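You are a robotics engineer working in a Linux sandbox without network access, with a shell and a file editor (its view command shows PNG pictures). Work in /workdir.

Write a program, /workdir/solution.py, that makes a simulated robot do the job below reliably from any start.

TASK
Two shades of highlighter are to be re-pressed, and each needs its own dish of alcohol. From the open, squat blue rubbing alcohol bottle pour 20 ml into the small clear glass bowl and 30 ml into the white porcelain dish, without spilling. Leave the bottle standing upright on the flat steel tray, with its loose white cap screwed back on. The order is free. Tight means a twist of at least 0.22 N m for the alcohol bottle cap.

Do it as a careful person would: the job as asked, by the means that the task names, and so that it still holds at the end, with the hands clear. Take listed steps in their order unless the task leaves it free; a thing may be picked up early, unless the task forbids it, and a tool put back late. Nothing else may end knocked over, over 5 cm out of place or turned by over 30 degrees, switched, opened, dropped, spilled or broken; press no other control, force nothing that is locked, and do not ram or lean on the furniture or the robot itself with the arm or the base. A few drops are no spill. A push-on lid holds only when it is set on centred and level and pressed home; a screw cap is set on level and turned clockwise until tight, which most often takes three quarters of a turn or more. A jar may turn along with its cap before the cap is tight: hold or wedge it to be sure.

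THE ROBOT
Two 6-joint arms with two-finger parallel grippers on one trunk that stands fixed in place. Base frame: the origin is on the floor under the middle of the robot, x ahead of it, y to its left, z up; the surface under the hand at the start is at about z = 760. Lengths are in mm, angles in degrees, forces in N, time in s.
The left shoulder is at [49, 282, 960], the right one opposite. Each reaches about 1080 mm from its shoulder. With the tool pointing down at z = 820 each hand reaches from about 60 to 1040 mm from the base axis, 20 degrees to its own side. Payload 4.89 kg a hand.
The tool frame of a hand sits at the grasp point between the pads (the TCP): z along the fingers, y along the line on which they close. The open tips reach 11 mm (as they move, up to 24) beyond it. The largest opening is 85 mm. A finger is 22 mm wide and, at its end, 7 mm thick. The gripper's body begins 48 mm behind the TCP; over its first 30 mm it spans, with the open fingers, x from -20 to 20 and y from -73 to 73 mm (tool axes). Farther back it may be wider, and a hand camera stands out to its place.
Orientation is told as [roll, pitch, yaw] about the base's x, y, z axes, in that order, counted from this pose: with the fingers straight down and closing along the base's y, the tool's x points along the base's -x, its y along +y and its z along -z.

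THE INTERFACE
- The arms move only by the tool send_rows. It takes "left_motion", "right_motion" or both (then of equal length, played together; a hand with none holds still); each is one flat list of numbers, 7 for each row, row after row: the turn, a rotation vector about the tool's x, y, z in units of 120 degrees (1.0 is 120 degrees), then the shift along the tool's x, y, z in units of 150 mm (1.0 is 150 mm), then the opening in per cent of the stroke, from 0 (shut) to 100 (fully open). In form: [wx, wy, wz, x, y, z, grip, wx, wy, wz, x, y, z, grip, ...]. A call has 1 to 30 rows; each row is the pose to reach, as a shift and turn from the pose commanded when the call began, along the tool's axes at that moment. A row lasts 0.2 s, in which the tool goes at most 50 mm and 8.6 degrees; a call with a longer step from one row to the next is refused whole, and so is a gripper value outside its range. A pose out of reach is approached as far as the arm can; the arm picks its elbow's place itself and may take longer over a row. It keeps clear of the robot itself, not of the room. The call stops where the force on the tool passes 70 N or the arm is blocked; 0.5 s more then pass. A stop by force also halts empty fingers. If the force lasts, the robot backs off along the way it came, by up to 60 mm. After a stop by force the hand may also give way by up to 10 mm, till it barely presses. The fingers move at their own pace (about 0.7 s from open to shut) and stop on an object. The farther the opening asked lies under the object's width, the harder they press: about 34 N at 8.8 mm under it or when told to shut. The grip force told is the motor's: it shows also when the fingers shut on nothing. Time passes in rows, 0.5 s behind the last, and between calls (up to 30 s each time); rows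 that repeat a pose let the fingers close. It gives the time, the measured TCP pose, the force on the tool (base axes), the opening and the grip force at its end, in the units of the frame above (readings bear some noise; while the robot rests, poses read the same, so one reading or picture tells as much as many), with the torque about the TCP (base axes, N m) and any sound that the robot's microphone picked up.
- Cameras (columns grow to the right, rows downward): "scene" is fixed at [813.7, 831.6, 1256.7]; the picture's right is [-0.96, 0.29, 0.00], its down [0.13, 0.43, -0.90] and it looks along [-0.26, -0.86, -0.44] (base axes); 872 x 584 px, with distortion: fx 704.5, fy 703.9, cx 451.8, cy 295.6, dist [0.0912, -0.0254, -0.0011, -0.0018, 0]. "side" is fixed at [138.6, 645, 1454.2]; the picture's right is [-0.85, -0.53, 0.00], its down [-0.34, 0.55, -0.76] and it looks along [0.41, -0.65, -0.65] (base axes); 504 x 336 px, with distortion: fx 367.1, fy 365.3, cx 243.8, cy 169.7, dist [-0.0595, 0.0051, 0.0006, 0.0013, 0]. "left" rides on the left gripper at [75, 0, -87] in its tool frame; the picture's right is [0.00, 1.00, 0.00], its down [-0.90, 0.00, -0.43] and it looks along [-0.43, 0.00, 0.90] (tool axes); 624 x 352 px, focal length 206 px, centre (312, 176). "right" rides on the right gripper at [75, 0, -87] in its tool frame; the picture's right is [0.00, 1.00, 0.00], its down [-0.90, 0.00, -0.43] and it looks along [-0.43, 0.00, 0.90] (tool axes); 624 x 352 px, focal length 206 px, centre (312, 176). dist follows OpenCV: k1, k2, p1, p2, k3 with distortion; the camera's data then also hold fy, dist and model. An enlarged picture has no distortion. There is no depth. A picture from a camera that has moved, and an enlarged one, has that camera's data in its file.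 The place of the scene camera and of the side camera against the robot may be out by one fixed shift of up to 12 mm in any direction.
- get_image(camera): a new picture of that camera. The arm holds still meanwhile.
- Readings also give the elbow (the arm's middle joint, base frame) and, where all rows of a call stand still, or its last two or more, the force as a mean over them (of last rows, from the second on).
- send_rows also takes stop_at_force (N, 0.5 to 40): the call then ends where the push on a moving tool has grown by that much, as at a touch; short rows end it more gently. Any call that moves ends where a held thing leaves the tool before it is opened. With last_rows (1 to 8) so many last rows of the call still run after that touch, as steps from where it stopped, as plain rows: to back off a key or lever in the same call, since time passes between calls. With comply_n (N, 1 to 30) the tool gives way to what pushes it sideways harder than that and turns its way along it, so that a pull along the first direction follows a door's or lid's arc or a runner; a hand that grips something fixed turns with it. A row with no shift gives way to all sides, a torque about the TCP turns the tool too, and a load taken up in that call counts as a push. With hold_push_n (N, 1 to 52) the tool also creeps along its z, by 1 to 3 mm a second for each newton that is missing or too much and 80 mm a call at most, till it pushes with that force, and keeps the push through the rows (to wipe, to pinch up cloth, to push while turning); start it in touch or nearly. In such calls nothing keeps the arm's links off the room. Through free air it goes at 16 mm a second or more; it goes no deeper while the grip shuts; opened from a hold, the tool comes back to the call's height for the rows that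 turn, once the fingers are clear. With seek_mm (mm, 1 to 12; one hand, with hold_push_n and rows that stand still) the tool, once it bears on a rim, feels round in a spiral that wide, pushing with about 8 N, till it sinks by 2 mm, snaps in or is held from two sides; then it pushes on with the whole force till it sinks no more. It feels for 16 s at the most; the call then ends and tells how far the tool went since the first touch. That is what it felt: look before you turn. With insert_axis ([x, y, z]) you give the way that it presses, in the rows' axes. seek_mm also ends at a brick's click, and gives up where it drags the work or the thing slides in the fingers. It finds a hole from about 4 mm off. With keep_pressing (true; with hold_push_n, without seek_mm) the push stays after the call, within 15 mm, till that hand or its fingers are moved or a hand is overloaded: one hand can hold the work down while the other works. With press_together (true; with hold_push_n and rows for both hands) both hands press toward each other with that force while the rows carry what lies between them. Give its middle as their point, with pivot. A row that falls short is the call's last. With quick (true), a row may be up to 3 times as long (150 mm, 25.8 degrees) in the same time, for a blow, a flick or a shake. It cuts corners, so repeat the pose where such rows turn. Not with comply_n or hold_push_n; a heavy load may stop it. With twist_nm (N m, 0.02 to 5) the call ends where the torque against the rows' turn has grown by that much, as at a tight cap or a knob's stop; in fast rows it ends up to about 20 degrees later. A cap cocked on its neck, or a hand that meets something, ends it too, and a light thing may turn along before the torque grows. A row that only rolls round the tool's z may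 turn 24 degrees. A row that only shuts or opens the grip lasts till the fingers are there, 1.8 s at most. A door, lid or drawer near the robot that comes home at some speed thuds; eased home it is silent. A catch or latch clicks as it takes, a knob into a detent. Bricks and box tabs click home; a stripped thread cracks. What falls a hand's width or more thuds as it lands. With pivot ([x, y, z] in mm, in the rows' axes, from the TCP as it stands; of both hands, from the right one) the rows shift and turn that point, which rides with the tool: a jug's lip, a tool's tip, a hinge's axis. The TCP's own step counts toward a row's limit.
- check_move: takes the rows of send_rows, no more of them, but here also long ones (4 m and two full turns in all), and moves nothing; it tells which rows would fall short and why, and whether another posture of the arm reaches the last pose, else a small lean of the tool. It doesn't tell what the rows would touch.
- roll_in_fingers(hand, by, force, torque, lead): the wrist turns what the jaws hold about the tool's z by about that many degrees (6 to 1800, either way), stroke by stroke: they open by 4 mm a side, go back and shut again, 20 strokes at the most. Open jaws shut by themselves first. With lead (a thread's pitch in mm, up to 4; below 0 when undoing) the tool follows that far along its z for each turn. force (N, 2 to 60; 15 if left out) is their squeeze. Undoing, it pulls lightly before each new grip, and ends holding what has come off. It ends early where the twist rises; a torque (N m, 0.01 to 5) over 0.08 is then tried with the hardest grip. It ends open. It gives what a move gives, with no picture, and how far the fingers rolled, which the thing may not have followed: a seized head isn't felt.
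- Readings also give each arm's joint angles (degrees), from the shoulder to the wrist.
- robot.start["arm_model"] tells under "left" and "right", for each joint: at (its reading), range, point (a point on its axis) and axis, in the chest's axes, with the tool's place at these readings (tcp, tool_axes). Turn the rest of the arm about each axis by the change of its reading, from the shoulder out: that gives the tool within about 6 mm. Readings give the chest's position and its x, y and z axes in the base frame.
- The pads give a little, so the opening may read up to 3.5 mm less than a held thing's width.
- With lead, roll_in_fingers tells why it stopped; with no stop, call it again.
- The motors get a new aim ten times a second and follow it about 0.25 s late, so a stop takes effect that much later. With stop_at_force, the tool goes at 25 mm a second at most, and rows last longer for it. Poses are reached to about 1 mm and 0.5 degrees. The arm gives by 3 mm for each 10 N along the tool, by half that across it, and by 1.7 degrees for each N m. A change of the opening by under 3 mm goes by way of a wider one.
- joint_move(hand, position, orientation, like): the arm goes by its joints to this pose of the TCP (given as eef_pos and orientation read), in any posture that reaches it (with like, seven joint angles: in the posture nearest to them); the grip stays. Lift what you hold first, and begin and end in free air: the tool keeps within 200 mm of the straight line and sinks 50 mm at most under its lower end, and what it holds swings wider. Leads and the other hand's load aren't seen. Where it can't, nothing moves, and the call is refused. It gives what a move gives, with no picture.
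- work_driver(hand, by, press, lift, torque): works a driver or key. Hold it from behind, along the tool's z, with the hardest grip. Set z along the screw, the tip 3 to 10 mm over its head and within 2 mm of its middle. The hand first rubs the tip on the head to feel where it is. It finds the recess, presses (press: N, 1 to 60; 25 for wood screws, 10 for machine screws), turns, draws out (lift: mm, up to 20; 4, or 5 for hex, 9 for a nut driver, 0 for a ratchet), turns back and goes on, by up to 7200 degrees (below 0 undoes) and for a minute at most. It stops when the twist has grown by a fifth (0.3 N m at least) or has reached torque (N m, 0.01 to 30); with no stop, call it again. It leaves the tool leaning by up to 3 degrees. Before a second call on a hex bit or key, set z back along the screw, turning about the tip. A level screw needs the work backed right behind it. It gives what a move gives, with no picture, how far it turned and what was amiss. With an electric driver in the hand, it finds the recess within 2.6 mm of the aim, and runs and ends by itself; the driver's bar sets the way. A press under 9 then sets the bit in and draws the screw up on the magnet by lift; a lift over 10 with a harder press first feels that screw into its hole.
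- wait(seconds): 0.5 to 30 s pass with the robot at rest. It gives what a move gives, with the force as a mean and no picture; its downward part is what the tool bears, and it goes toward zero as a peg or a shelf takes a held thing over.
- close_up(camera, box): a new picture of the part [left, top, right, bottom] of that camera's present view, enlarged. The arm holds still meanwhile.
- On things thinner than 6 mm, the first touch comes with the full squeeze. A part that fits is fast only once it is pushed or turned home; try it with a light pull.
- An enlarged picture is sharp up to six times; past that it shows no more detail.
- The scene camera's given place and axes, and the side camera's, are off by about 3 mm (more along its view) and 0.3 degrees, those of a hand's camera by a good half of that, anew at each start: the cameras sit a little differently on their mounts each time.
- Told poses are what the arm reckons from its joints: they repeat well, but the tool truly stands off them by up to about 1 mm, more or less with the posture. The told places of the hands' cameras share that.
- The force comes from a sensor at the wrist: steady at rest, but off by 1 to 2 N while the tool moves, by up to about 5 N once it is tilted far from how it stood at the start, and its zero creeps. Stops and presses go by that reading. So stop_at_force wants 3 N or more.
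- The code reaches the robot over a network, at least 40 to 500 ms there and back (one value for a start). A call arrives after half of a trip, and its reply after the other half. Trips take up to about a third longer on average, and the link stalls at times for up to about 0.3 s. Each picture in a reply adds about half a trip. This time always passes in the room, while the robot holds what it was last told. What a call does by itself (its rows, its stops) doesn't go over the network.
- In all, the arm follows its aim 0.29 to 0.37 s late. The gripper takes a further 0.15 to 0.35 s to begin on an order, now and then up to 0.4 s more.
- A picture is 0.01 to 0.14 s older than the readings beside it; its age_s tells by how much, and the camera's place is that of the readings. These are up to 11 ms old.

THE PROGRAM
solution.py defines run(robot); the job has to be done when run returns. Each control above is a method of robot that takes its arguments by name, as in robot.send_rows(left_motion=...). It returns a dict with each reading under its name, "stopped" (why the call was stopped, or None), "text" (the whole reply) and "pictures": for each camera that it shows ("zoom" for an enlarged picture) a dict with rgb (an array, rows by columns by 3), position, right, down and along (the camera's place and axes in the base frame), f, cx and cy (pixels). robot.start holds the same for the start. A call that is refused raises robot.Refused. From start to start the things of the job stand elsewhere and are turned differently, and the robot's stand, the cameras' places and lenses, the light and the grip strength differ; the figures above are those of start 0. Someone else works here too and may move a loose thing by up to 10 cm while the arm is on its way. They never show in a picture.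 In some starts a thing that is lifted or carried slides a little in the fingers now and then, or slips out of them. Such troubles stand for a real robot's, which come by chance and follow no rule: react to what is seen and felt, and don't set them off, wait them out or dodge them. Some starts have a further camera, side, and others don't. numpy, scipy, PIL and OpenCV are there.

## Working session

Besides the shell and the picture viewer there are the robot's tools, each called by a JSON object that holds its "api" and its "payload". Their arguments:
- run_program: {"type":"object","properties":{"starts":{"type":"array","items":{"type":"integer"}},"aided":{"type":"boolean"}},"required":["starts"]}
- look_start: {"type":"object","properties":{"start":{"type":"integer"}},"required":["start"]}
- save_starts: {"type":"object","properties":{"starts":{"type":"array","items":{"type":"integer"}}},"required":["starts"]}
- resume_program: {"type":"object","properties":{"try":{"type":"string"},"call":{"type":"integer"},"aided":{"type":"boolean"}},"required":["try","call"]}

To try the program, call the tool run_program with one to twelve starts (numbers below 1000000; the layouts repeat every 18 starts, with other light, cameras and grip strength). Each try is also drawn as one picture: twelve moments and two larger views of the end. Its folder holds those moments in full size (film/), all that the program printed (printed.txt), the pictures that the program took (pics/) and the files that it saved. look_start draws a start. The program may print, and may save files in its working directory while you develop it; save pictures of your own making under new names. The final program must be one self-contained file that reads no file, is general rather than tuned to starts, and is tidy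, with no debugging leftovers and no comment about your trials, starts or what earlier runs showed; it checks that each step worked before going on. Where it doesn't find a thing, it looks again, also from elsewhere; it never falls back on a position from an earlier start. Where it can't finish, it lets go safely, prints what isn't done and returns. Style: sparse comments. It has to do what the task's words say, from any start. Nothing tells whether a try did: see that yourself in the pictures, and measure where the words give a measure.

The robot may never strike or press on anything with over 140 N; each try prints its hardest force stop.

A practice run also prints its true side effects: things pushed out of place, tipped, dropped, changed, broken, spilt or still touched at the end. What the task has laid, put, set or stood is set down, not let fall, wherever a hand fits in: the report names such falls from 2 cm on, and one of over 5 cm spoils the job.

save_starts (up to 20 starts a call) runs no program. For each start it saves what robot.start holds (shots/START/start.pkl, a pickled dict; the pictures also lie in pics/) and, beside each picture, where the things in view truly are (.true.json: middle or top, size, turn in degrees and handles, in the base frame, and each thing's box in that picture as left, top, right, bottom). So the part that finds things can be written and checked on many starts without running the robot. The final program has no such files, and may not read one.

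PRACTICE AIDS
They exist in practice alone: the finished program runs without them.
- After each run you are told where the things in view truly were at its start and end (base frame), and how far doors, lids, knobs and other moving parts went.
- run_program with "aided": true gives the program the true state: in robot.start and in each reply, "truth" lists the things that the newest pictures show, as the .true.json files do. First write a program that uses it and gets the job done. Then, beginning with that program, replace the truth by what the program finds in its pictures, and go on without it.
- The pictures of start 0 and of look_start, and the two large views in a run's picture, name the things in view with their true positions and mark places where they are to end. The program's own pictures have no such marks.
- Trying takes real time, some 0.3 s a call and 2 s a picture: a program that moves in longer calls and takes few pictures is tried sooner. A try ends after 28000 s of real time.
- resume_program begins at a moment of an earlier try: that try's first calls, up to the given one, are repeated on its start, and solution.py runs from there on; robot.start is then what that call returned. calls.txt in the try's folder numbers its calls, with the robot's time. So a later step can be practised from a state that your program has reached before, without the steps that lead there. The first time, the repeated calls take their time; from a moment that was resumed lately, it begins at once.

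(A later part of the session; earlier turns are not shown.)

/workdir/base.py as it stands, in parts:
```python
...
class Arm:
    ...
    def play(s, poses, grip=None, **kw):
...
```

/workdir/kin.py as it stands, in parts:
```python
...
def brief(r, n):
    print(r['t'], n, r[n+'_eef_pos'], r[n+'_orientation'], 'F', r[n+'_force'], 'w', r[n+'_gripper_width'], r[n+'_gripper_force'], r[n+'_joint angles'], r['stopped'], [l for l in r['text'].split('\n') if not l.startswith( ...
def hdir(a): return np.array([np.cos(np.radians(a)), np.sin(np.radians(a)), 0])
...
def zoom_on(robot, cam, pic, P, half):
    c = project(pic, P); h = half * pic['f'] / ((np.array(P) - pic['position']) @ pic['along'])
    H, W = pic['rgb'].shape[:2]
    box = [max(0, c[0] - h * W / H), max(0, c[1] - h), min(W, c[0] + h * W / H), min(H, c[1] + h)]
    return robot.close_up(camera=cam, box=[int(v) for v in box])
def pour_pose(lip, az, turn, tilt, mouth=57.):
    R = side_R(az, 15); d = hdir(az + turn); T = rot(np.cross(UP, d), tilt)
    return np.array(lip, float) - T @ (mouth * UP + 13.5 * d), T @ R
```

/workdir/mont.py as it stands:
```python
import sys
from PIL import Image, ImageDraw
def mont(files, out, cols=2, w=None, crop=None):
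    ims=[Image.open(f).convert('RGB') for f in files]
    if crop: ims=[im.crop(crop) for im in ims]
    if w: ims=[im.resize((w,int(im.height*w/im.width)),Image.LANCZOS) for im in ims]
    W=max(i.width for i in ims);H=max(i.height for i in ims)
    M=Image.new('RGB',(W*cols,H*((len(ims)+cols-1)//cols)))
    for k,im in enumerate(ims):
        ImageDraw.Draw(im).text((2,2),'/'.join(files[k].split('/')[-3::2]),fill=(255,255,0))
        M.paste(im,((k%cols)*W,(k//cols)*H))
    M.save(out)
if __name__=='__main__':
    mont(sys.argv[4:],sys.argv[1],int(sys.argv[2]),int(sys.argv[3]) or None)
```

View /workdir/tmp/a.png

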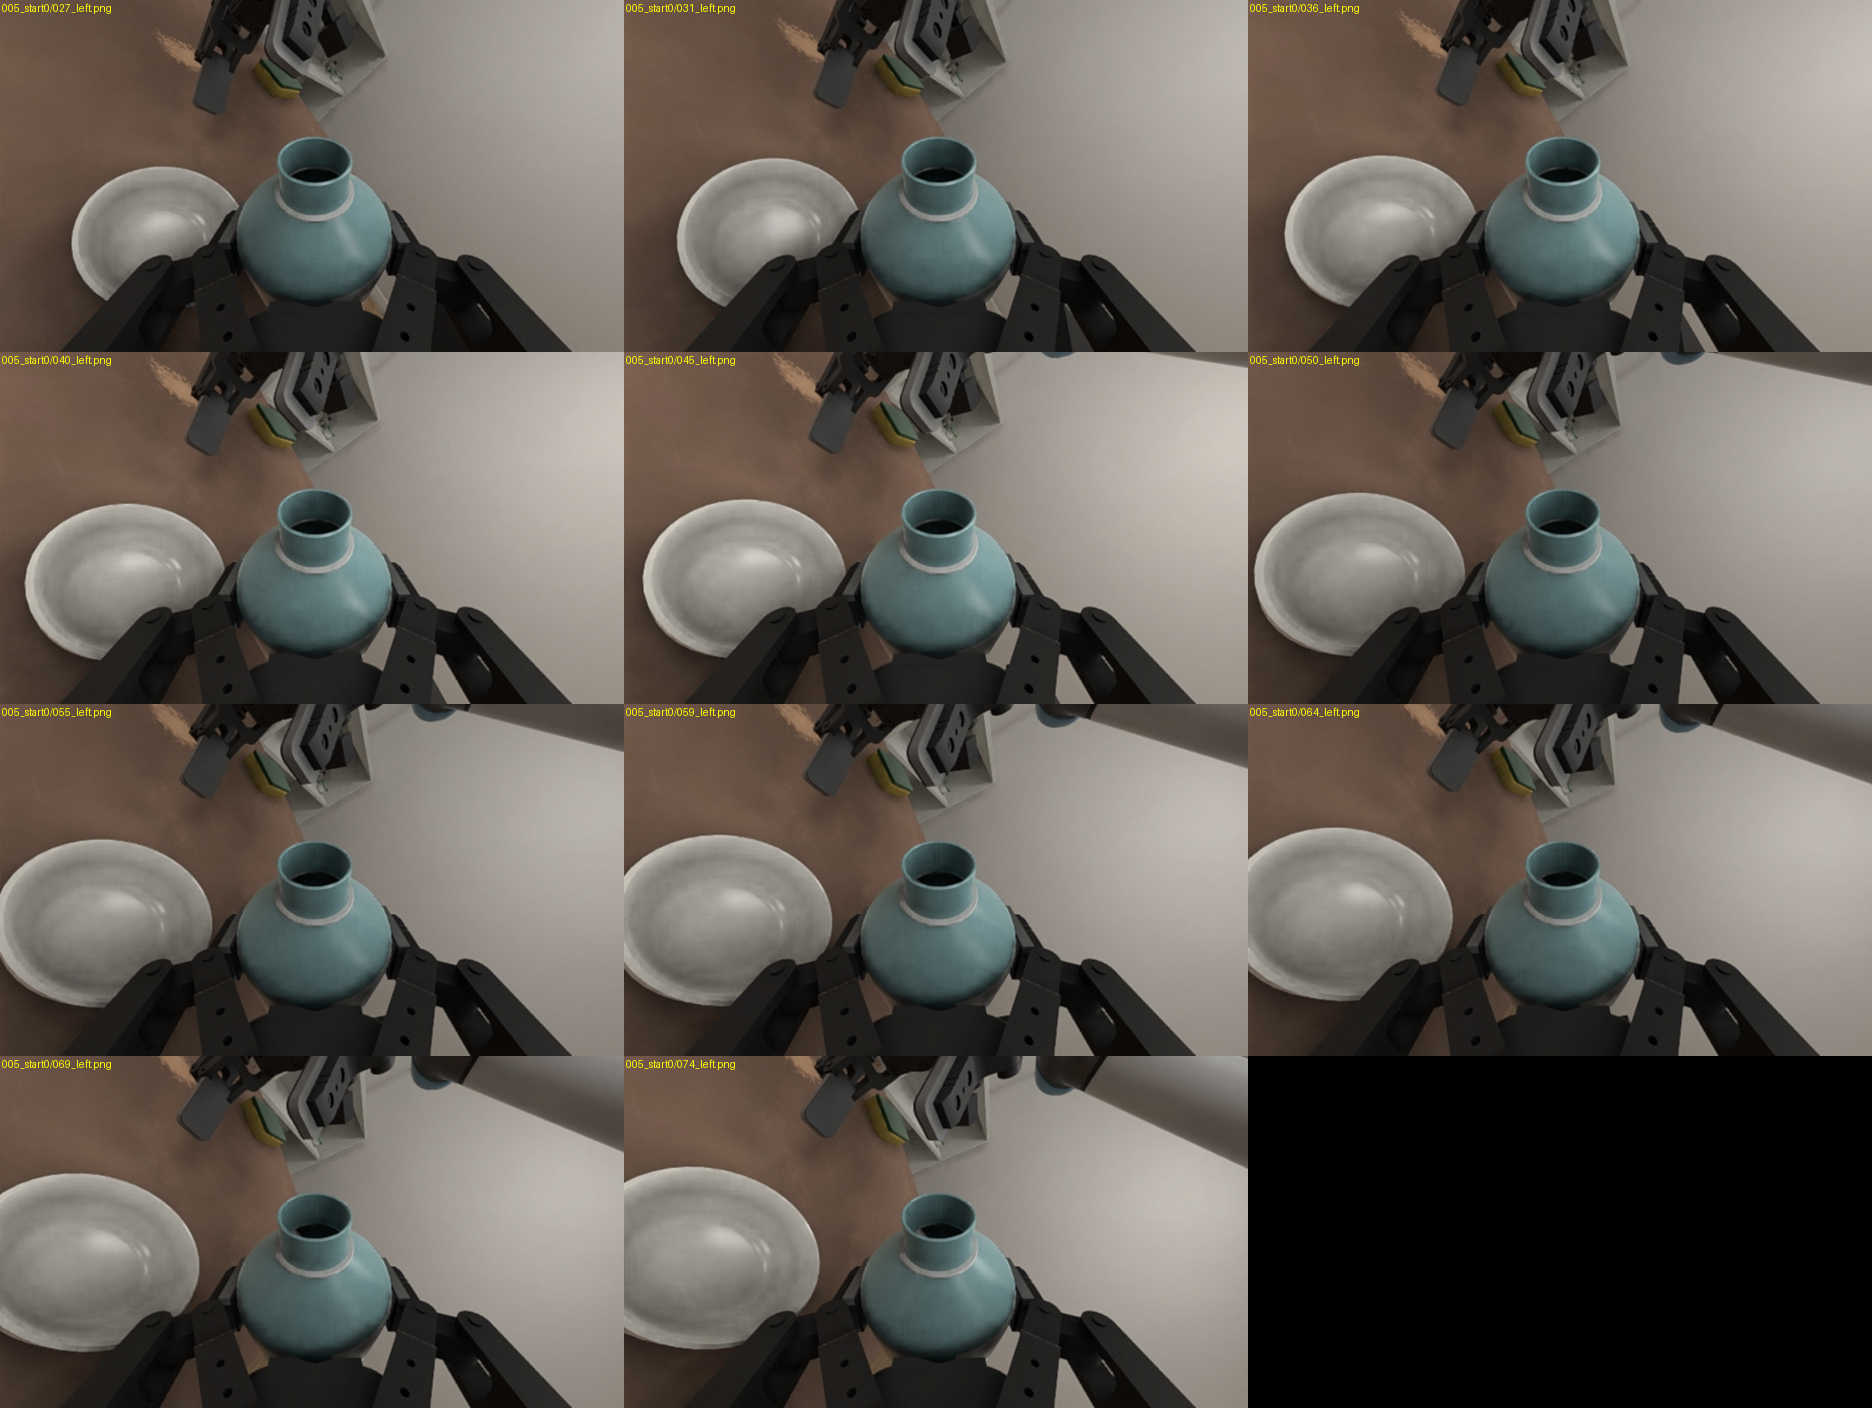

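View /workdir/tmp/b.png

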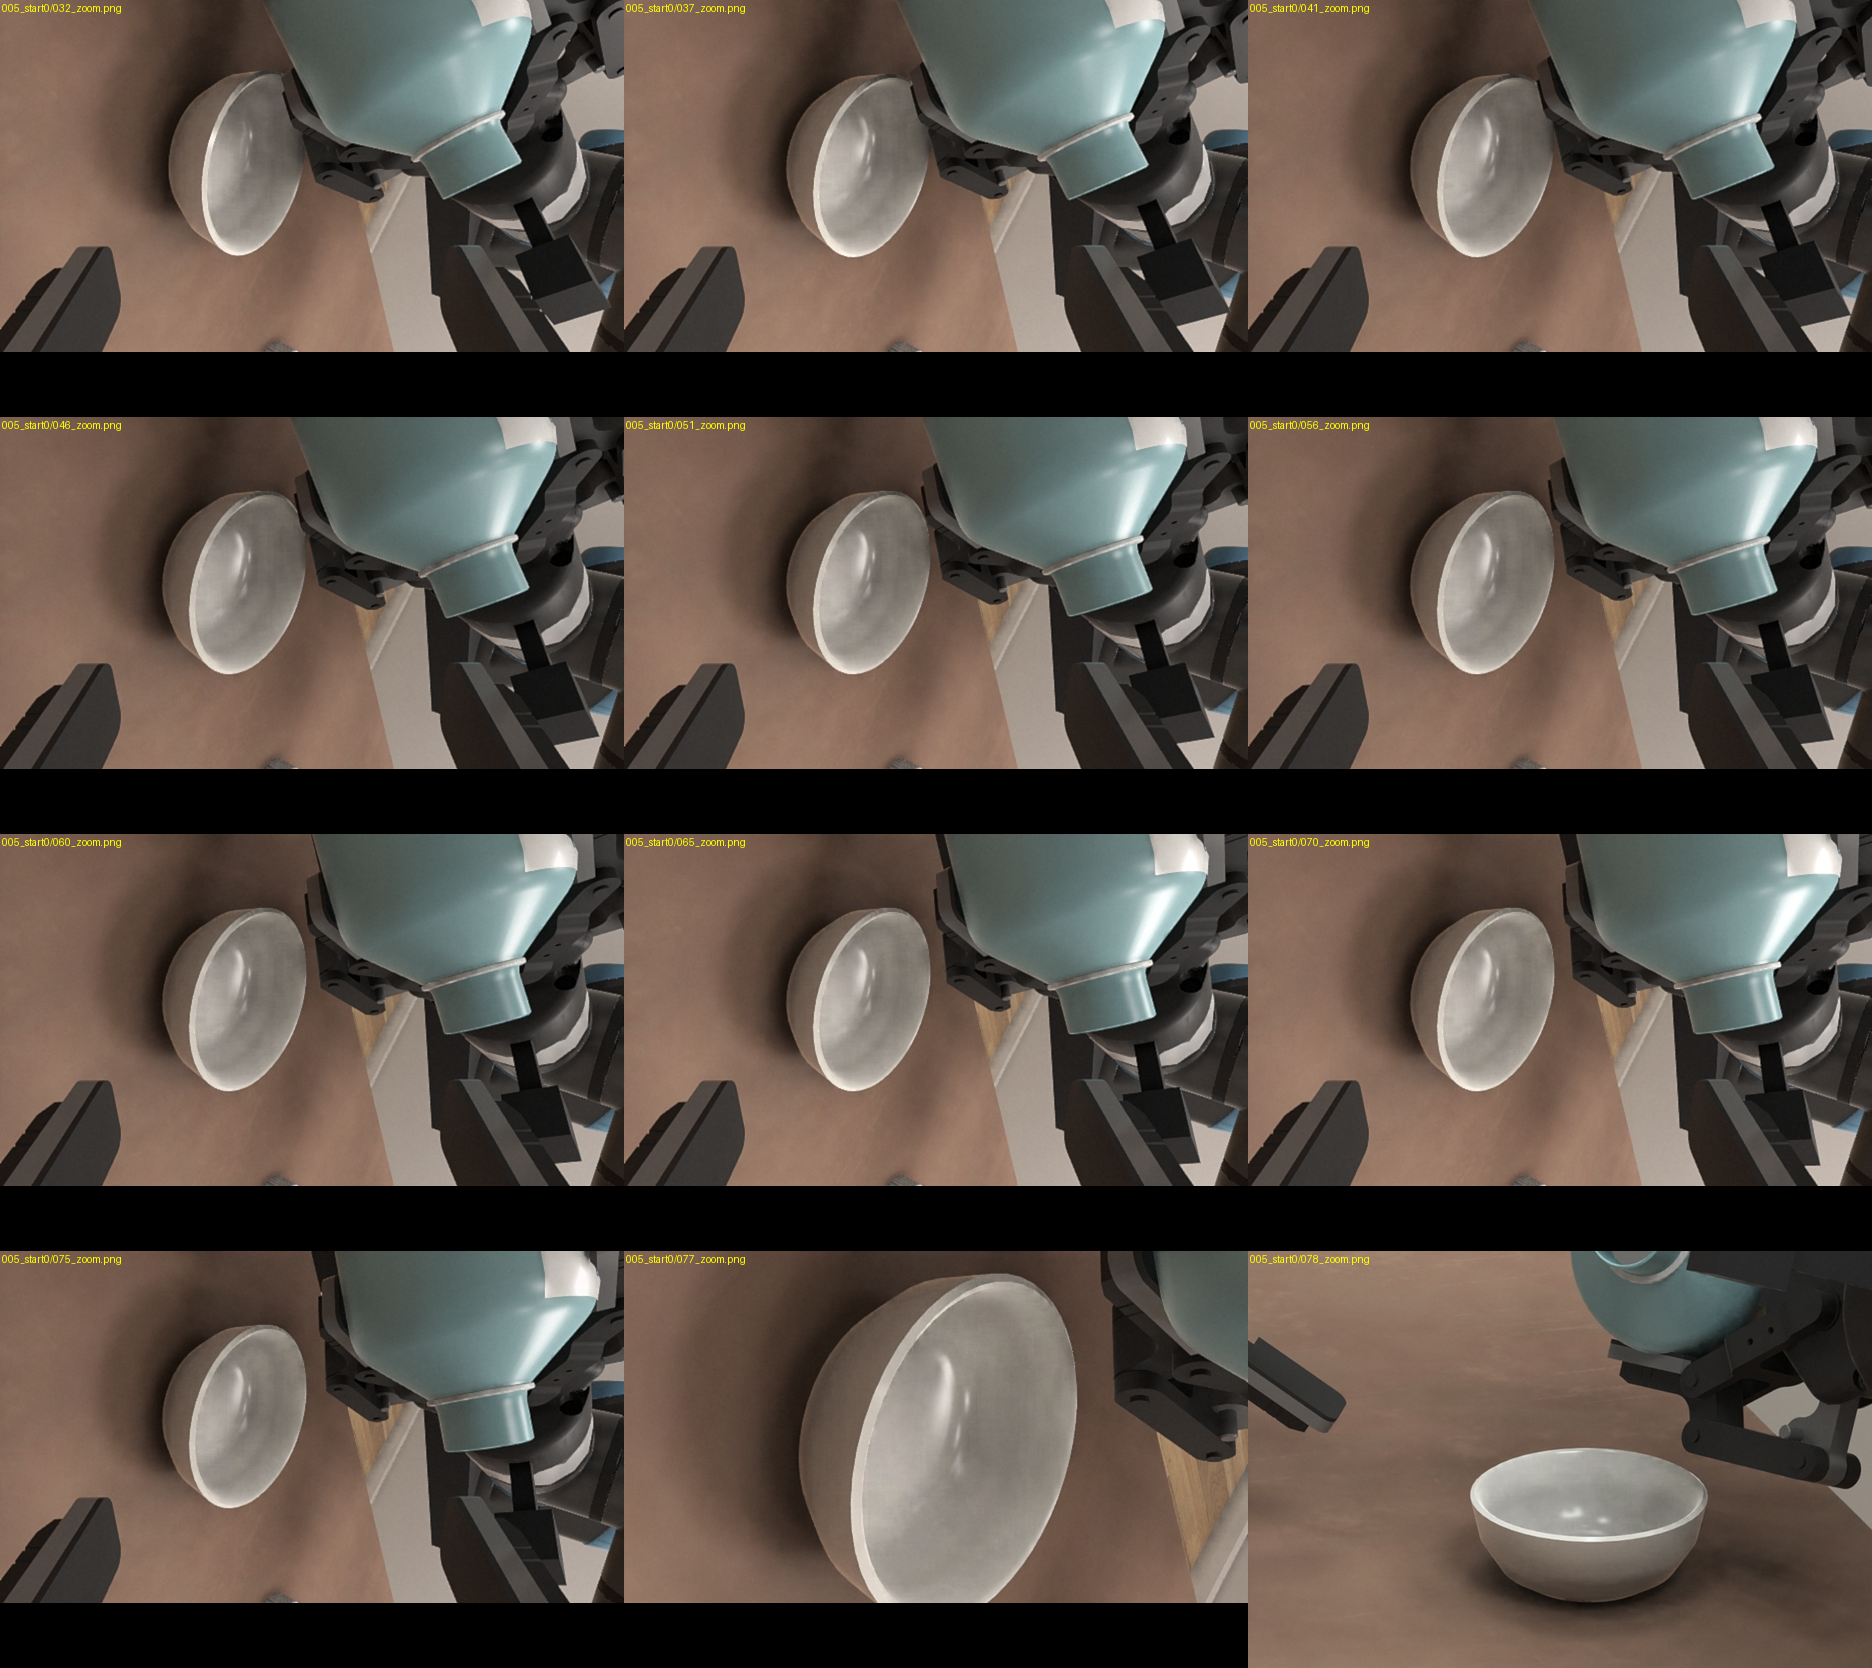

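```bash
cd /workdir; cat > e5.py <<'EOF'
def run(robot):
    st = robot.start
    L, R = Arm(robot, 'left'), Arm(robot, 'right'); L.grip = 0
    dish = np.array([469, -199, 775.])
    lip = np.array([470, -202, 870.]) - 5 * hdir(40)
    L.p, L.R = pour_pose(lip, -50, 90, 66)
    pr = robot.get_image(camera='right')['pictures']['right']
    for t in (68, 70, 71, 72, 73, 74, 75, 76, 77, 78):
        r = L.play([pour_pose(lip, -50, 90, t - .5), pour_pose(lip, -50, 90, t)]); brief(r, 'left')
        robot.close_up(camera='left', box=[0, 80, 360, 283])
        robot.wait(seconds=3)
        robot.close_up(camera='left', box=[262, 130, 366, 189])
        zoom_on(robot, 'right', pr, dish + [0, 0, 40], 55)
    zoom_on(robot, 'right', pr, dish + [0, 0, 0], 40)
    robot.get_image(camera='left')
EOF
cat base.py kin.py e5.py > solution.py
```

```text
(no output)
```

{"api": "resume_program", "payload": {"try": "005_start0", "call": 49}}

```text
start 0: the program ran to its end; ended at 131 s after 53 calls; force stops 0; side effects: alcohol bottle tipped; alcohol bottle is still touched; picture: runs/006_start0/film.png
truly, at the start (base frame, mm): rubbing alcohol bottle middle [410.0, -42.0, 811.0], turned -65.0 degrees; small glass bowl middle [895.0, 199.0, 781.0], turned -90.0 degrees; porcelain mixing dish middle [470.0, -202.0, 775.0], turned 113.0 degrees; drying tray top [571.0, 307.0, 761.0], turned 79.0 degrees; pan tamper middle [800.0, -245.0, 789.0], turned -75.0 degrees; paper towel middle [773.0, -105.0, 761.0], its own corners [[752.0, -27.0, 764.0], [697.0, -133.0, 760.0], [795.0, -183.0, 760.0], [849.0, -77.0, 761.0]], 100% lying open; drying tray middle [571.0, 307.0, 764.0], turned 79.0 degrees; alcohol bottle cap middle [510.0, -20.0, 768.0],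 turned -90.0 degrees; powder compact middle [900.0, -270.0, 764.0], turned -82.0 degrees; sponge middle [690.0, -500.0, 776.0]; compact lid middle [938.0, -265.0, 792.0], turned to 110.0 degrees (shut 0.0, open 110.0)
truly, at the end (base frame, mm): rubbing alcohol bottle middle [425.0, -239.0, 868.0], turned -55.0 degrees; small glass bowl middle [895.0, 199.0, 781.0], turned -90.0 degrees; porcelain mixing dish middle [470.0, -201.0, 775.0], turned 122.0 degrees; drying tray top [571.0, 307.0, 761.0], turned 79.0 degrees; alcohol bottle cap middle [510.0, -20.0, 768.0], turned -90.0 degrees; pan tamper middle [800.0, -245.0, 789.0], turned -75.0 degrees; paper towel middle [773.0, -105.0, 761.0], its own corners [[752.0, -27.0, 764.0], [697.0, -133.0, 760.0], [795.0, -183.0, 760.0], [849.0, -77.0, 761.0]], 100% lying open; sponge middle [690.0, -500.0, 776.0]; powder compact middle [900.0, -270.0, 764.0], turned -82.0 degrees; sticky note middle [766.0, 84.0, 773.0], its own corners [[728.0, 119.0, 774.0], [731.0, 46.0, 772.0], [804.0, 49.0, 772.0], [801.0, 123.0, 774.0]], 100% lying open; compact lid middle [938.0, -265.0, 792.0], turned to 110.0 degrees (shut 0.0, open 110.0); compact lid middle [930.0, -175.0, 771.0], turned to -0.0 degrees (shut 0.0, open 110.0); powder compact middle [930.0, -175.0, 764.0], turned -96.0 degrees; palette lid middle [791.0, 92.0, 770.0], turned to 180.0 degrees (shut 0.0, open 180.0); dial middle [850.0, -530.0, 808.0], turned to 0.0 degrees (shut 0.0, open 355.0); kitchen timer middle [850.0, -530.0, 777.0], turned -110.0 degrees
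truly, parts that move: compact lid turns from 0 (shut) to 110 (open) degrees: 110 at the start, 110 to 110 on the way, 110 at the end; palette lid turns from 0 (shut) to 180 (open) degrees: 180 at the start, 180 to 180 on the way, 180 at the end; dial turns from 0 (shut) to 355 (open) degrees: 0 at the start, 0 to 0 on the way, 0 at the end; compact lid turns from 0 (shut) to 110 (open) degrees: 110 at the start, 110 to 110 on the way, 110 at the end; compact lid turns from 0 (shut) to 110 (open) degrees: -0 at the start, -0 to -0 on the way, -0 at the end
70.9 left [422.5, -241.4, 856.0] [82.4, 27.0, -156.7] F [-2.0, -0.1, -3.6] w 74.0 33.2 [45.3, 38.7, 0.0, 103.0, 44.6, -72.2, 60.6] None []
77.0 left [422.3, -242.8, 857.8] [82.9, 25.0, -156.4] F [-1.7, 0.0, -4.1] w 74.0 33.8 [45.3, 38.7, 0.0, 103.0, 45.0, -72.0, 62.7] None []
83.0 left [422.4, -242.8, 859.3] [83.3, 24.0, -156.3] F [-1.8, -0.1, -3.8] w 74.0 33.7 [45.2, 38.7, 0.0, 103.1, 45.3, -71.8, 63.8] None []
89.0 left [421.3, -242.7, 859.9] [83.6, 23.0, -156.1] F [-1.0, -0.5, -3.9] w 74.0 33.2 [45.2, 38.6, 0.0, 103.3, 45.7, -71.7, 65.0] None []
95.1 left [421.6, -242.8, 860.7] [83.8, 22.2, -156.1] F [-1.6, -0.4, -3.7] w 74.0 33.4 [45.2, 38.5, 0.0, 103.3, 45.8, -71.6, 65.8] None []
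101.0 left [421.4, -242.6, 862.4] [84.2, 21.2, -155.9] F [-1.7, -0.3, -4.0] w 74.0 33.9 [45.2, 38.4, 0.0, 103.4, 46.2, -71.4, 66.8] None []
107.0 left [421.4, -242.7, 862.8] [84.5, 20.3, -155.8] F [-1.5, -0.4, -3.8] w 74.0 33.1 [45.1, 38.4, 0.0, 103.5, 46.5, -71.3, 67.9] None []
113.0 left [421.2, -242.7, 863.9] [84.8, 19.1, -155.7] F [-1.5, -0.1, -4.0] w 74.0 33.4 [45.1, 38.4, 0.0, 103.6, 46.7, -71.1, 69.1] None []
118.9 left [421.2, -242.7, 865.2] [85.1, 18.2, -155.6] F [-1.6, -0.2, -3.9] w 74.0 33.6 [45.0, 38.3, 0.0, 103.7, 47.1, -71.0, 70.1] None []
124.9 left [421.3, -242.9, 866.3] [85.3, 17.4, -155.6] F [-1.9, -0.2, -4.2] w 74.0 33.2 [45.0, 38.2, 0.0, 103.7, 47.2, -70.9, 71.0] None []
```

```bash
cd /workdir; P=runs/006_start0/pics; tail -3 runs/006_start0/calls.txt; python3 mont.py tmp/a.png 3 624 $(ls $P/*_zoom.png | tail -16 | head -15)
```

```text
100 129.6 s close_up
101 130.1 s close_up
102 130.4 s get_image
```

View /workdir/tmp/a.png

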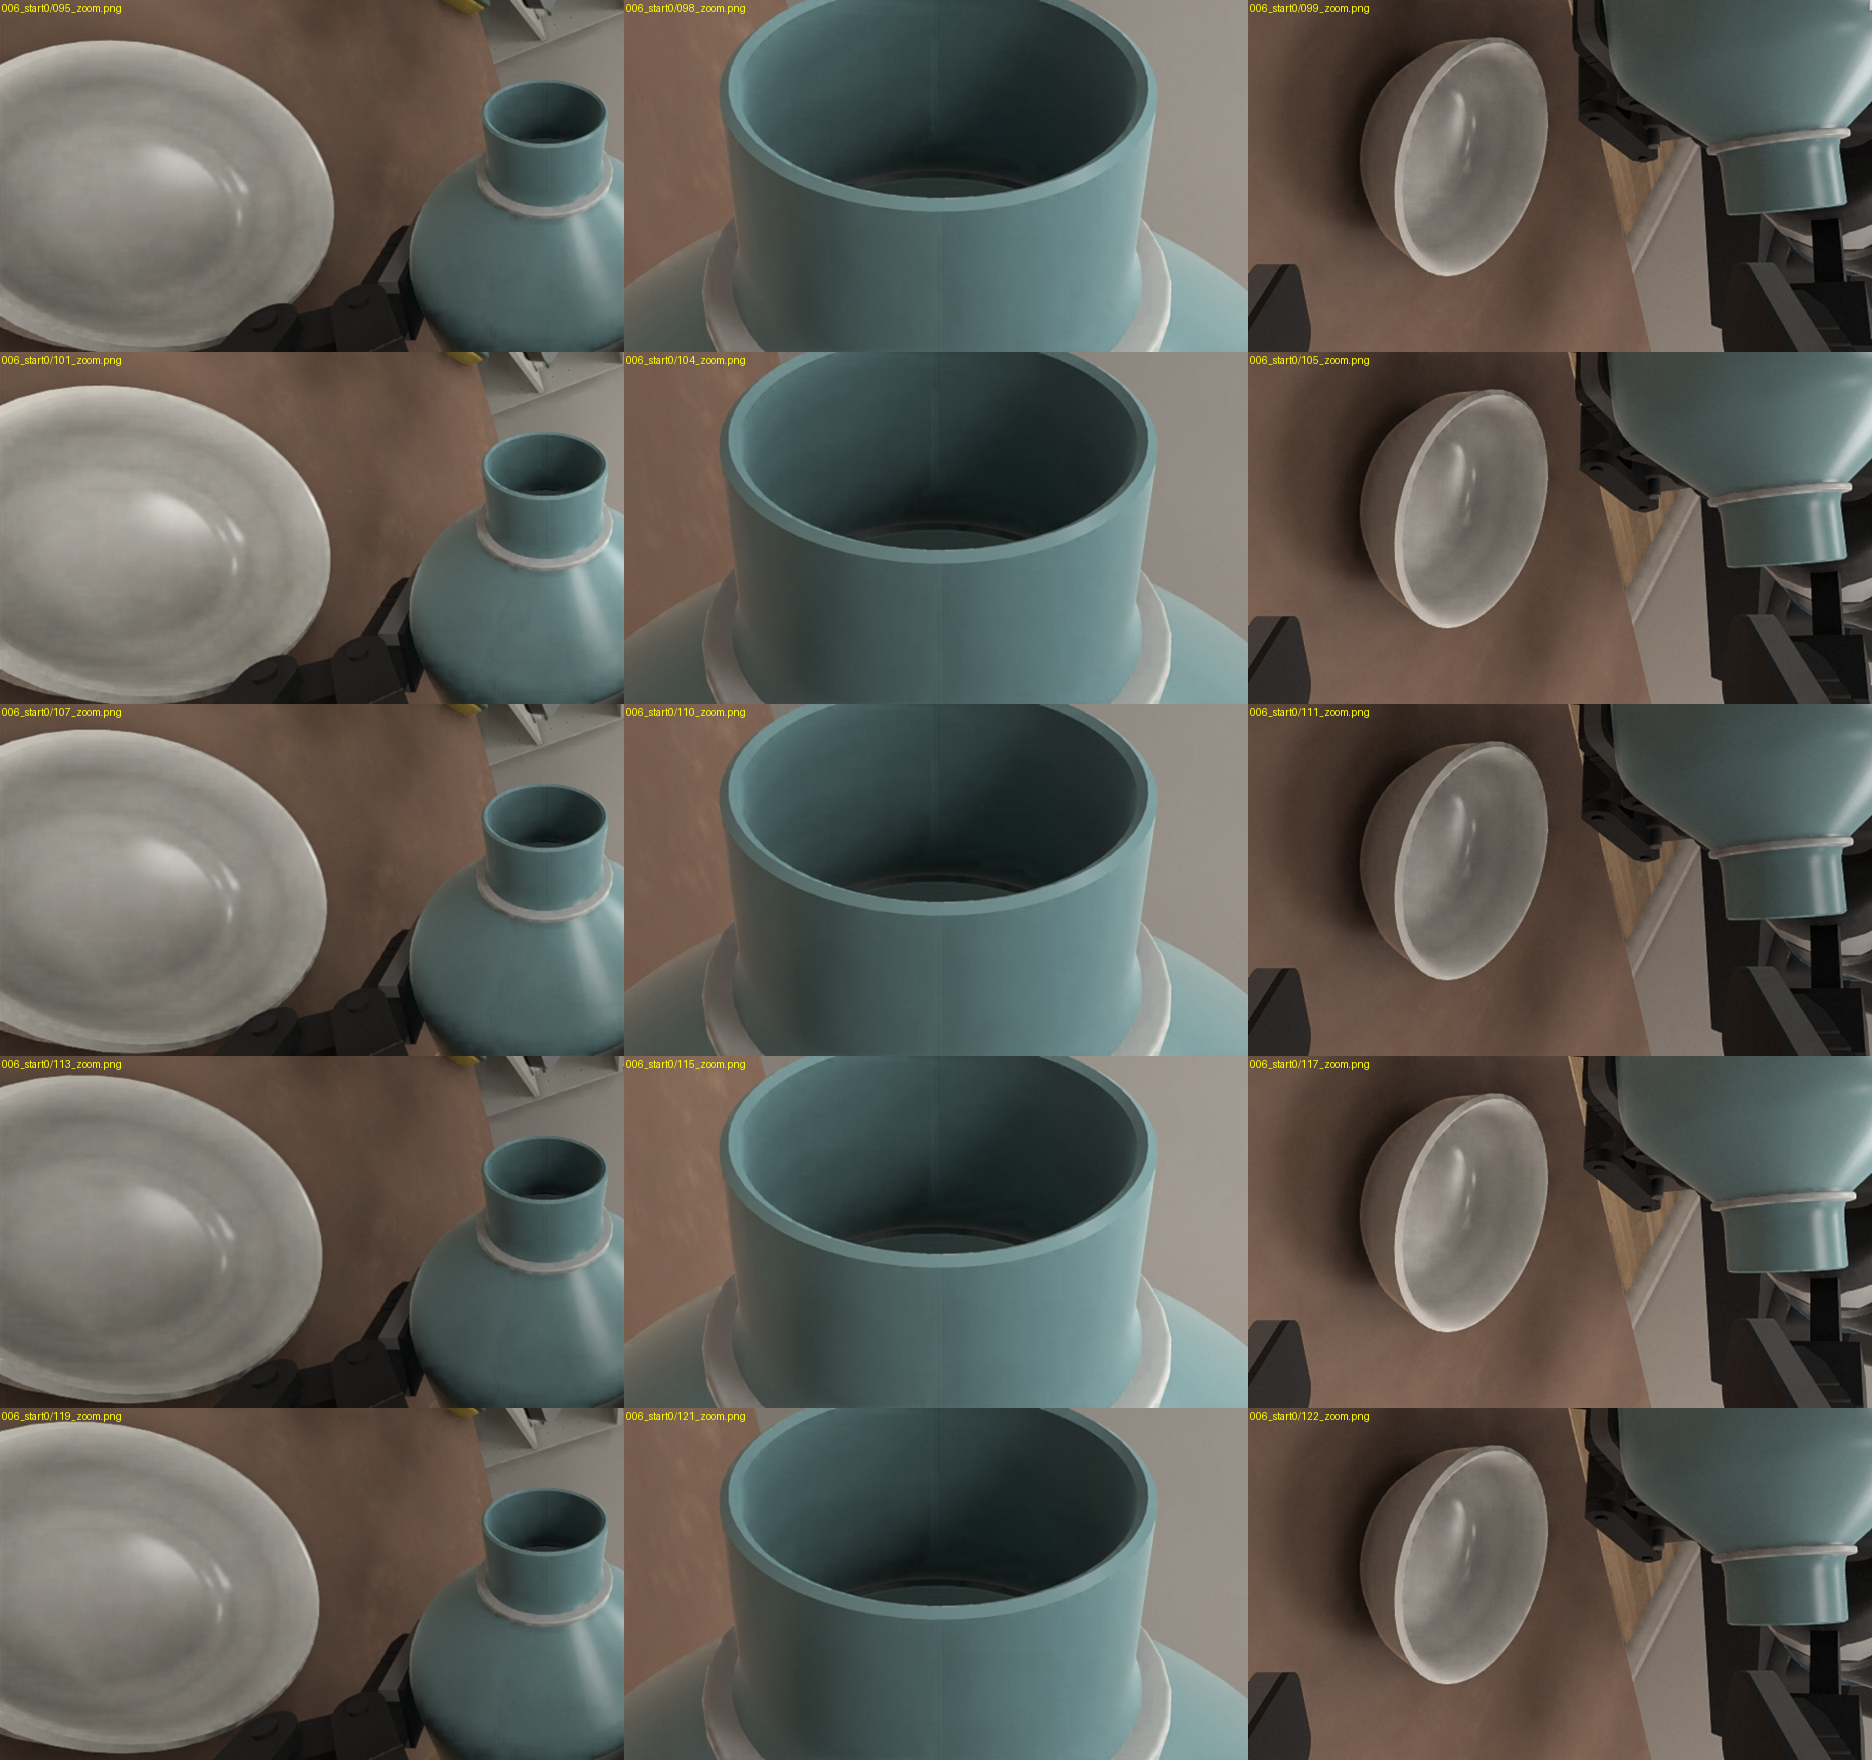

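```bash
cd /workdir; P=runs/006_start0/pics; ls $P/*.png | tr '\n' ' '; python3 -c "
from mont import *
import glob
f=sorted(glob.glob('runs/006_start0/pics/*_left.png'))
mont(['runs/004_start0/pics/018_left.png','runs/005_start0/pics/019_left.png','runs/005_start0/pics/027_left.png','runs/005_start0/pics/064_left.png','runs/005_start0/pics/074_left.png']+f[-1:],'tmp/a.png',3,600,(240,110,390,230))"
```

```text
runs/006_start0/pics/062_zoom.png runs/006_start0/pics/063_right.png runs/006_start0/pics/065_zoom.png runs/006_start0/pics/068_zoom.png runs/006_start0/pics/069_zoom.png runs/006_start0/pics/071_zoom.png runs/006_start0/pics/074_zoom.png runs/006_start0/pics/075_zoom.png runs/006_start0/pics/077_zoom.png runs/006_start0/pics/080_zoom.png runs/006_start0/pics/081_zoom.png runs/006_start0/pics/083_zoom.png runs/006_start0/pics/086_zoom.png runs/006_start0/pics/087_zoom.png runs/006_start0/pics/089_zoom.png runs/006_start0/pics/092_zoom.png runs/006_start0/pics/093_zoom.png runs/006_start0/pics/095_zoom.png runs/006_start0/pics/098_zoom.png runs/006_start0/pics/099_zoom.png runs/006_start0/pics/101_zoom.png runs/006_start0/pics/104_zoom.png runs/006_start0/pics/105_zoom.png runs/006_start0/pics/107_zoom.png runs/006_start0/pics/110_zoom.png runs/006_start0/pics/111_zoom.png runs/006_start0/pics/113_zoom.png runs/006_start0/pics/115_zoom.png runs/006_start0/pics/117_zoom.png runs/006_start0/pics/119_zoom.png runs/006_start0/pics/121_zoom.png runs/006_start0/pics/122_zoom.png runs/006_start0/pics/123_zoom.png runs/006_start0/pics/125_left.png 
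```

View /workdir/tmp/a.png

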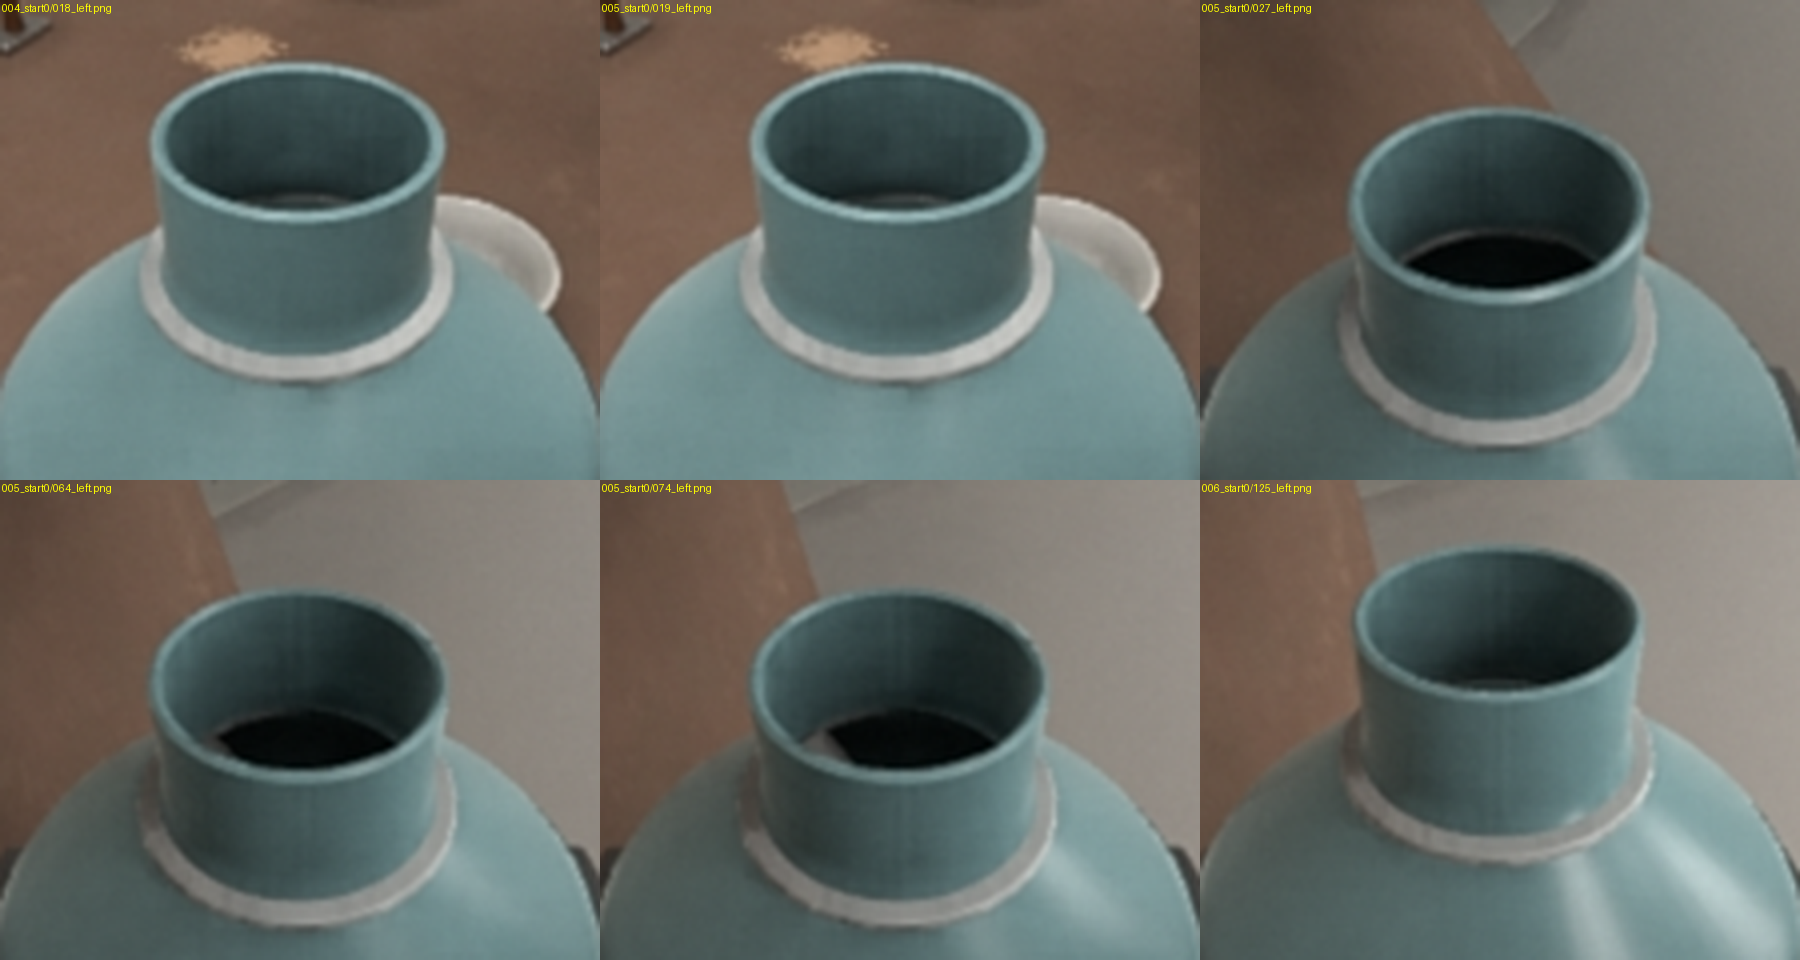

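```bash
cd /workdir; cat > e5.py <<'EOF'
def run(robot):
    st = robot.start
    L, R = Arm(robot, 'left'), Arm(robot, 'right'); L.grip = 0
    dish = np.array([469, -199, 775.])
    lip = np.array([470, -202, 870.]) - 5 * hdir(40)
    L.p, L.R = pour_pose(lip, -50, 90, 72)
    pr = robot.get_image(camera='right')['pictures']['right']
    for t in (74, 76, 78, 80, 82, 84):
        r = L.play([pour_pose(lip, -50, 90, t - 1), pour_pose(lip, -50, 90, t)]); brief(r, 'left')
        zoom_on(robot, 'right', pr, dish + [0, 0, 40], 55)
        r = robot.wait(seconds=3); brief(r, 'left')
        robot.close_up(camera='left', box=[0, 80, 360, 283])
        robot.close_up(camera='left', box=[262, 120, 366, 179])
    zoom_on(robot, 'right', pr, dish + [0, 0, 0], 40)
    robot.get_image(camera='left')
EOF
cat base.py kin.py e5.py > solution.py
```

```text
(no output)
```

{"api": "resume_program", "payload": {"try": "006_start0", "call": 102, "aided": true}}

```text
start 0: the program ran to its end; ended at 168 s after 33 calls; force stops 0; side effects: alcohol bottle tipped; alcohol bottle is still touched; picture: runs/007_start0/film.png
truly, at the start (base frame, mm): rubbing alcohol bottle middle [410.0, -42.0, 811.0], turned -65.0 degrees; small glass bowl middle [895.0, 199.0, 781.0], turned -90.0 degrees; porcelain mixing dish middle [470.0, -202.0, 775.0], turned 113.0 degrees; drying tray top [571.0, 307.0, 761.0], turned 79.0 degrees; pan tamper middle [800.0, -245.0, 789.0], turned -75.0 degrees; paper towel middle [773.0, -105.0, 761.0], its own corners [[752.0, -27.0, 764.0], [697.0, -133.0, 760.0], [795.0, -183.0, 760.0], [849.0, -77.0, 761.0]], 100% lying open; drying tray middle [571.0, 307.0, 764.0], turned 79.0 degrees; alcohol bottle cap middle [510.0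, -20.0, 768.0], turned -90.0 degrees; powder compact middle [900.0, -270.0, 764.0], turned -82.0 degrees; sponge middle [690.0, -500.0, 776.0]; compact lid middle [938.0, -265.0, 792.0], turned to 110.0 degrees (shut 0.0, open 110.0)
truly, at the end (base frame, mm): rubbing alcohol bottle middle [425.0, -239.0, 879.0], turned -51.0 degrees; small glass bowl middle [895.0, 199.0, 781.0], turned -90.0 degrees; porcelain mixing dish middle [470.0, -201.0, 775.0], turned 122.0 degrees; drying tray top [571.0, 307.0, 761.0], turned 79.0 degrees; alcohol bottle cap middle [510.0, -20.0, 768.0], turned -90.0 degrees; pan tamper middle [800.0, -245.0, 789.0], turned -75.0 degrees; paper towel middle [773.0, -105.0, 761.0], its own corners [[752.0, -27.0, 764.0], [697.0, -133.0, 760.0], [795.0, -183.0, 760.0], [849.0, -77.0, 761.0]], 100% lying open; sponge middle [690.0, -500.0, 776.0]; powder compact middle [900.0, -270.0, 764.0], turned -82.0 degrees; sticky note middle [766.0, 84.0, 773.0], its own corners [[728.0, 119.0, 774.0], [731.0, 46.0, 772.0], [804.0, 49.0, 772.0], [801.0, 123.0, 774.0]], 100% lying open; compact lid middle [938.0, -265.0, 792.0], turned to 110.0 degrees (shut 0.0, open 110.0); compact lid middle [930.0, -175.0, 771.0], turned to -0.0 degrees (shut 0.0, open 110.0); powder compact middle [930.0, -175.0, 764.0], turned -96.0 degrees; palette lid middle [791.0, 92.0, 770.0], turned to 180.0 degrees (shut 0.0, open 180.0); dial middle [850.0, -530.0, 808.0], turned to 0.0 degrees (shut 0.0, open 355.0); kitchen timer middle [850.0, -530.0, 777.0], turned -110.0 degrees
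truly, parts that move: compact lid turns from 0 (shut) to 110 (open) degrees: 110 at the start, 110 to 110 on the way, 110 at the end; compact lid turns from 0 (shut) to 110 (open) degrees: 110 at the start, 110 to 110 on the way, 110 at the end; compact lid turns from 0 (shut) to 110 (open) degrees: -0 at the start, -0 to -0 on the way, -0 at the end; palette lid turns from 0 (shut) to 180 (open) degrees: 180 at the start, 180 to 180 on the way, 180 at the end; dial turns from 0 (shut) to 355 (open) degrees: 0 at the start, 0 to 0 on the way, 0 at the end
132.1 left [421.1, -242.7, 867.5] [86.3, 15.4, -155.3] F [-1.8, -0.4, -4.2] w 74.0 33.2 [44.9, 38.4, 0.0, 104.1, 48.6, -70.7, 73.3] None []
136.2 left [421.3, -242.9, 868.2] [86.3, 15.4, -155.3] F [-1.8, 0.0, -4.1] w 74.0 33.7 [44.9, 38.3, 0.0, 104.1, 48.5, -70.7, 73.3] None []
138.1 left [421.2, -242.7, 870.7] [86.6, 13.4, -155.2] F [-1.6, 0.0, -4.4] w 74.0 33.3 [44.9, 38.1, 0.0, 104.2, 48.8, -70.5, 75.4] None []
142.2 left [421.2, -242.7, 870.6] [86.6, 13.4, -155.2] F [-1.6, -0.4, -4.5] w 74.0 33.7 [44.9, 38.1, 0.0, 104.2, 48.8, -70.5, 75.4] None []
144.1 left [421.1, -243.9, 872.5] [87.2, 11.6, -155.1] F [-2.3, -0.6, -4.1] w 74.0 33.5 [44.9, 38.1, 0.0, 104.3, 49.5, -70.4, 77.4] None []
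148.1 left [421.1, -243.8, 872.4] [87.2, 11.6, -155.1] F [-1.9, -0.4, -3.9] w 74.0 33.7 [44.9, 38.1, 0.0, 104.3, 49.5, -70.4, 77.4] None []
150.1 left [421.3, -242.9, 874.7] [87.8, 9.8, -155.0] F [-1.9, -0.3, -4.1] w 74.0 33.2 [44.8, 38.0, 0.0, 104.6, 50.2, -70.2, 79.4] None []
154.1 left [421.3, -242.9, 874.6] [87.7, 9.8, -155.0] F [-2.1, -0.7, -4.1] w 74.0 33.8 [44.8, 38.0, 0.0, 104.6, 50.2, -70.2, 79.3] None []
156.2 left [421.5, -242.8, 876.2] [88.2, 7.8, -154.9] F [-1.6, 0.0, -4.0] w 74.0 33.7 [44.7, 37.9, 0.0, 104.7, 50.8, -70.1, 81.5] None []
160.3 left [421.5, -242.9, 876.2] [88.2, 7.8, -154.9] F [-1.8, -0.8, -3.9] w 74.0 33.7 [44.8, 37.9, 0.0, 104.7, 50.8, -70.1, 81.5] None []
162.2 left [421.4, -242.8, 878.9] [88.4, 5.8, -154.9] F [-1.9, -0.2, -4.4] w 74.0 33.8 [44.7, 37.7, 0.0, 104.8, 50.8, -70.0, 83.7] None []
166.2 left [421.3, -242.8, 878.8] [88.4, 5.8, -154.9] F [-1.9, -0.6, -3.5] w 74.0 33.7 [44.7, 37.7, 0.0, 104.8, 50.8, -70.0, 83.7] None []
```

```bash
cd /workdir; P=runs/007_start0/pics; tail -1 runs/007_start0/calls.txt; python3 mont.py tmp/a.png 3 624 $(ls $P/*_zoom.png | tail -19 | head -18)
```

```text
135 167.5 s get_image
```

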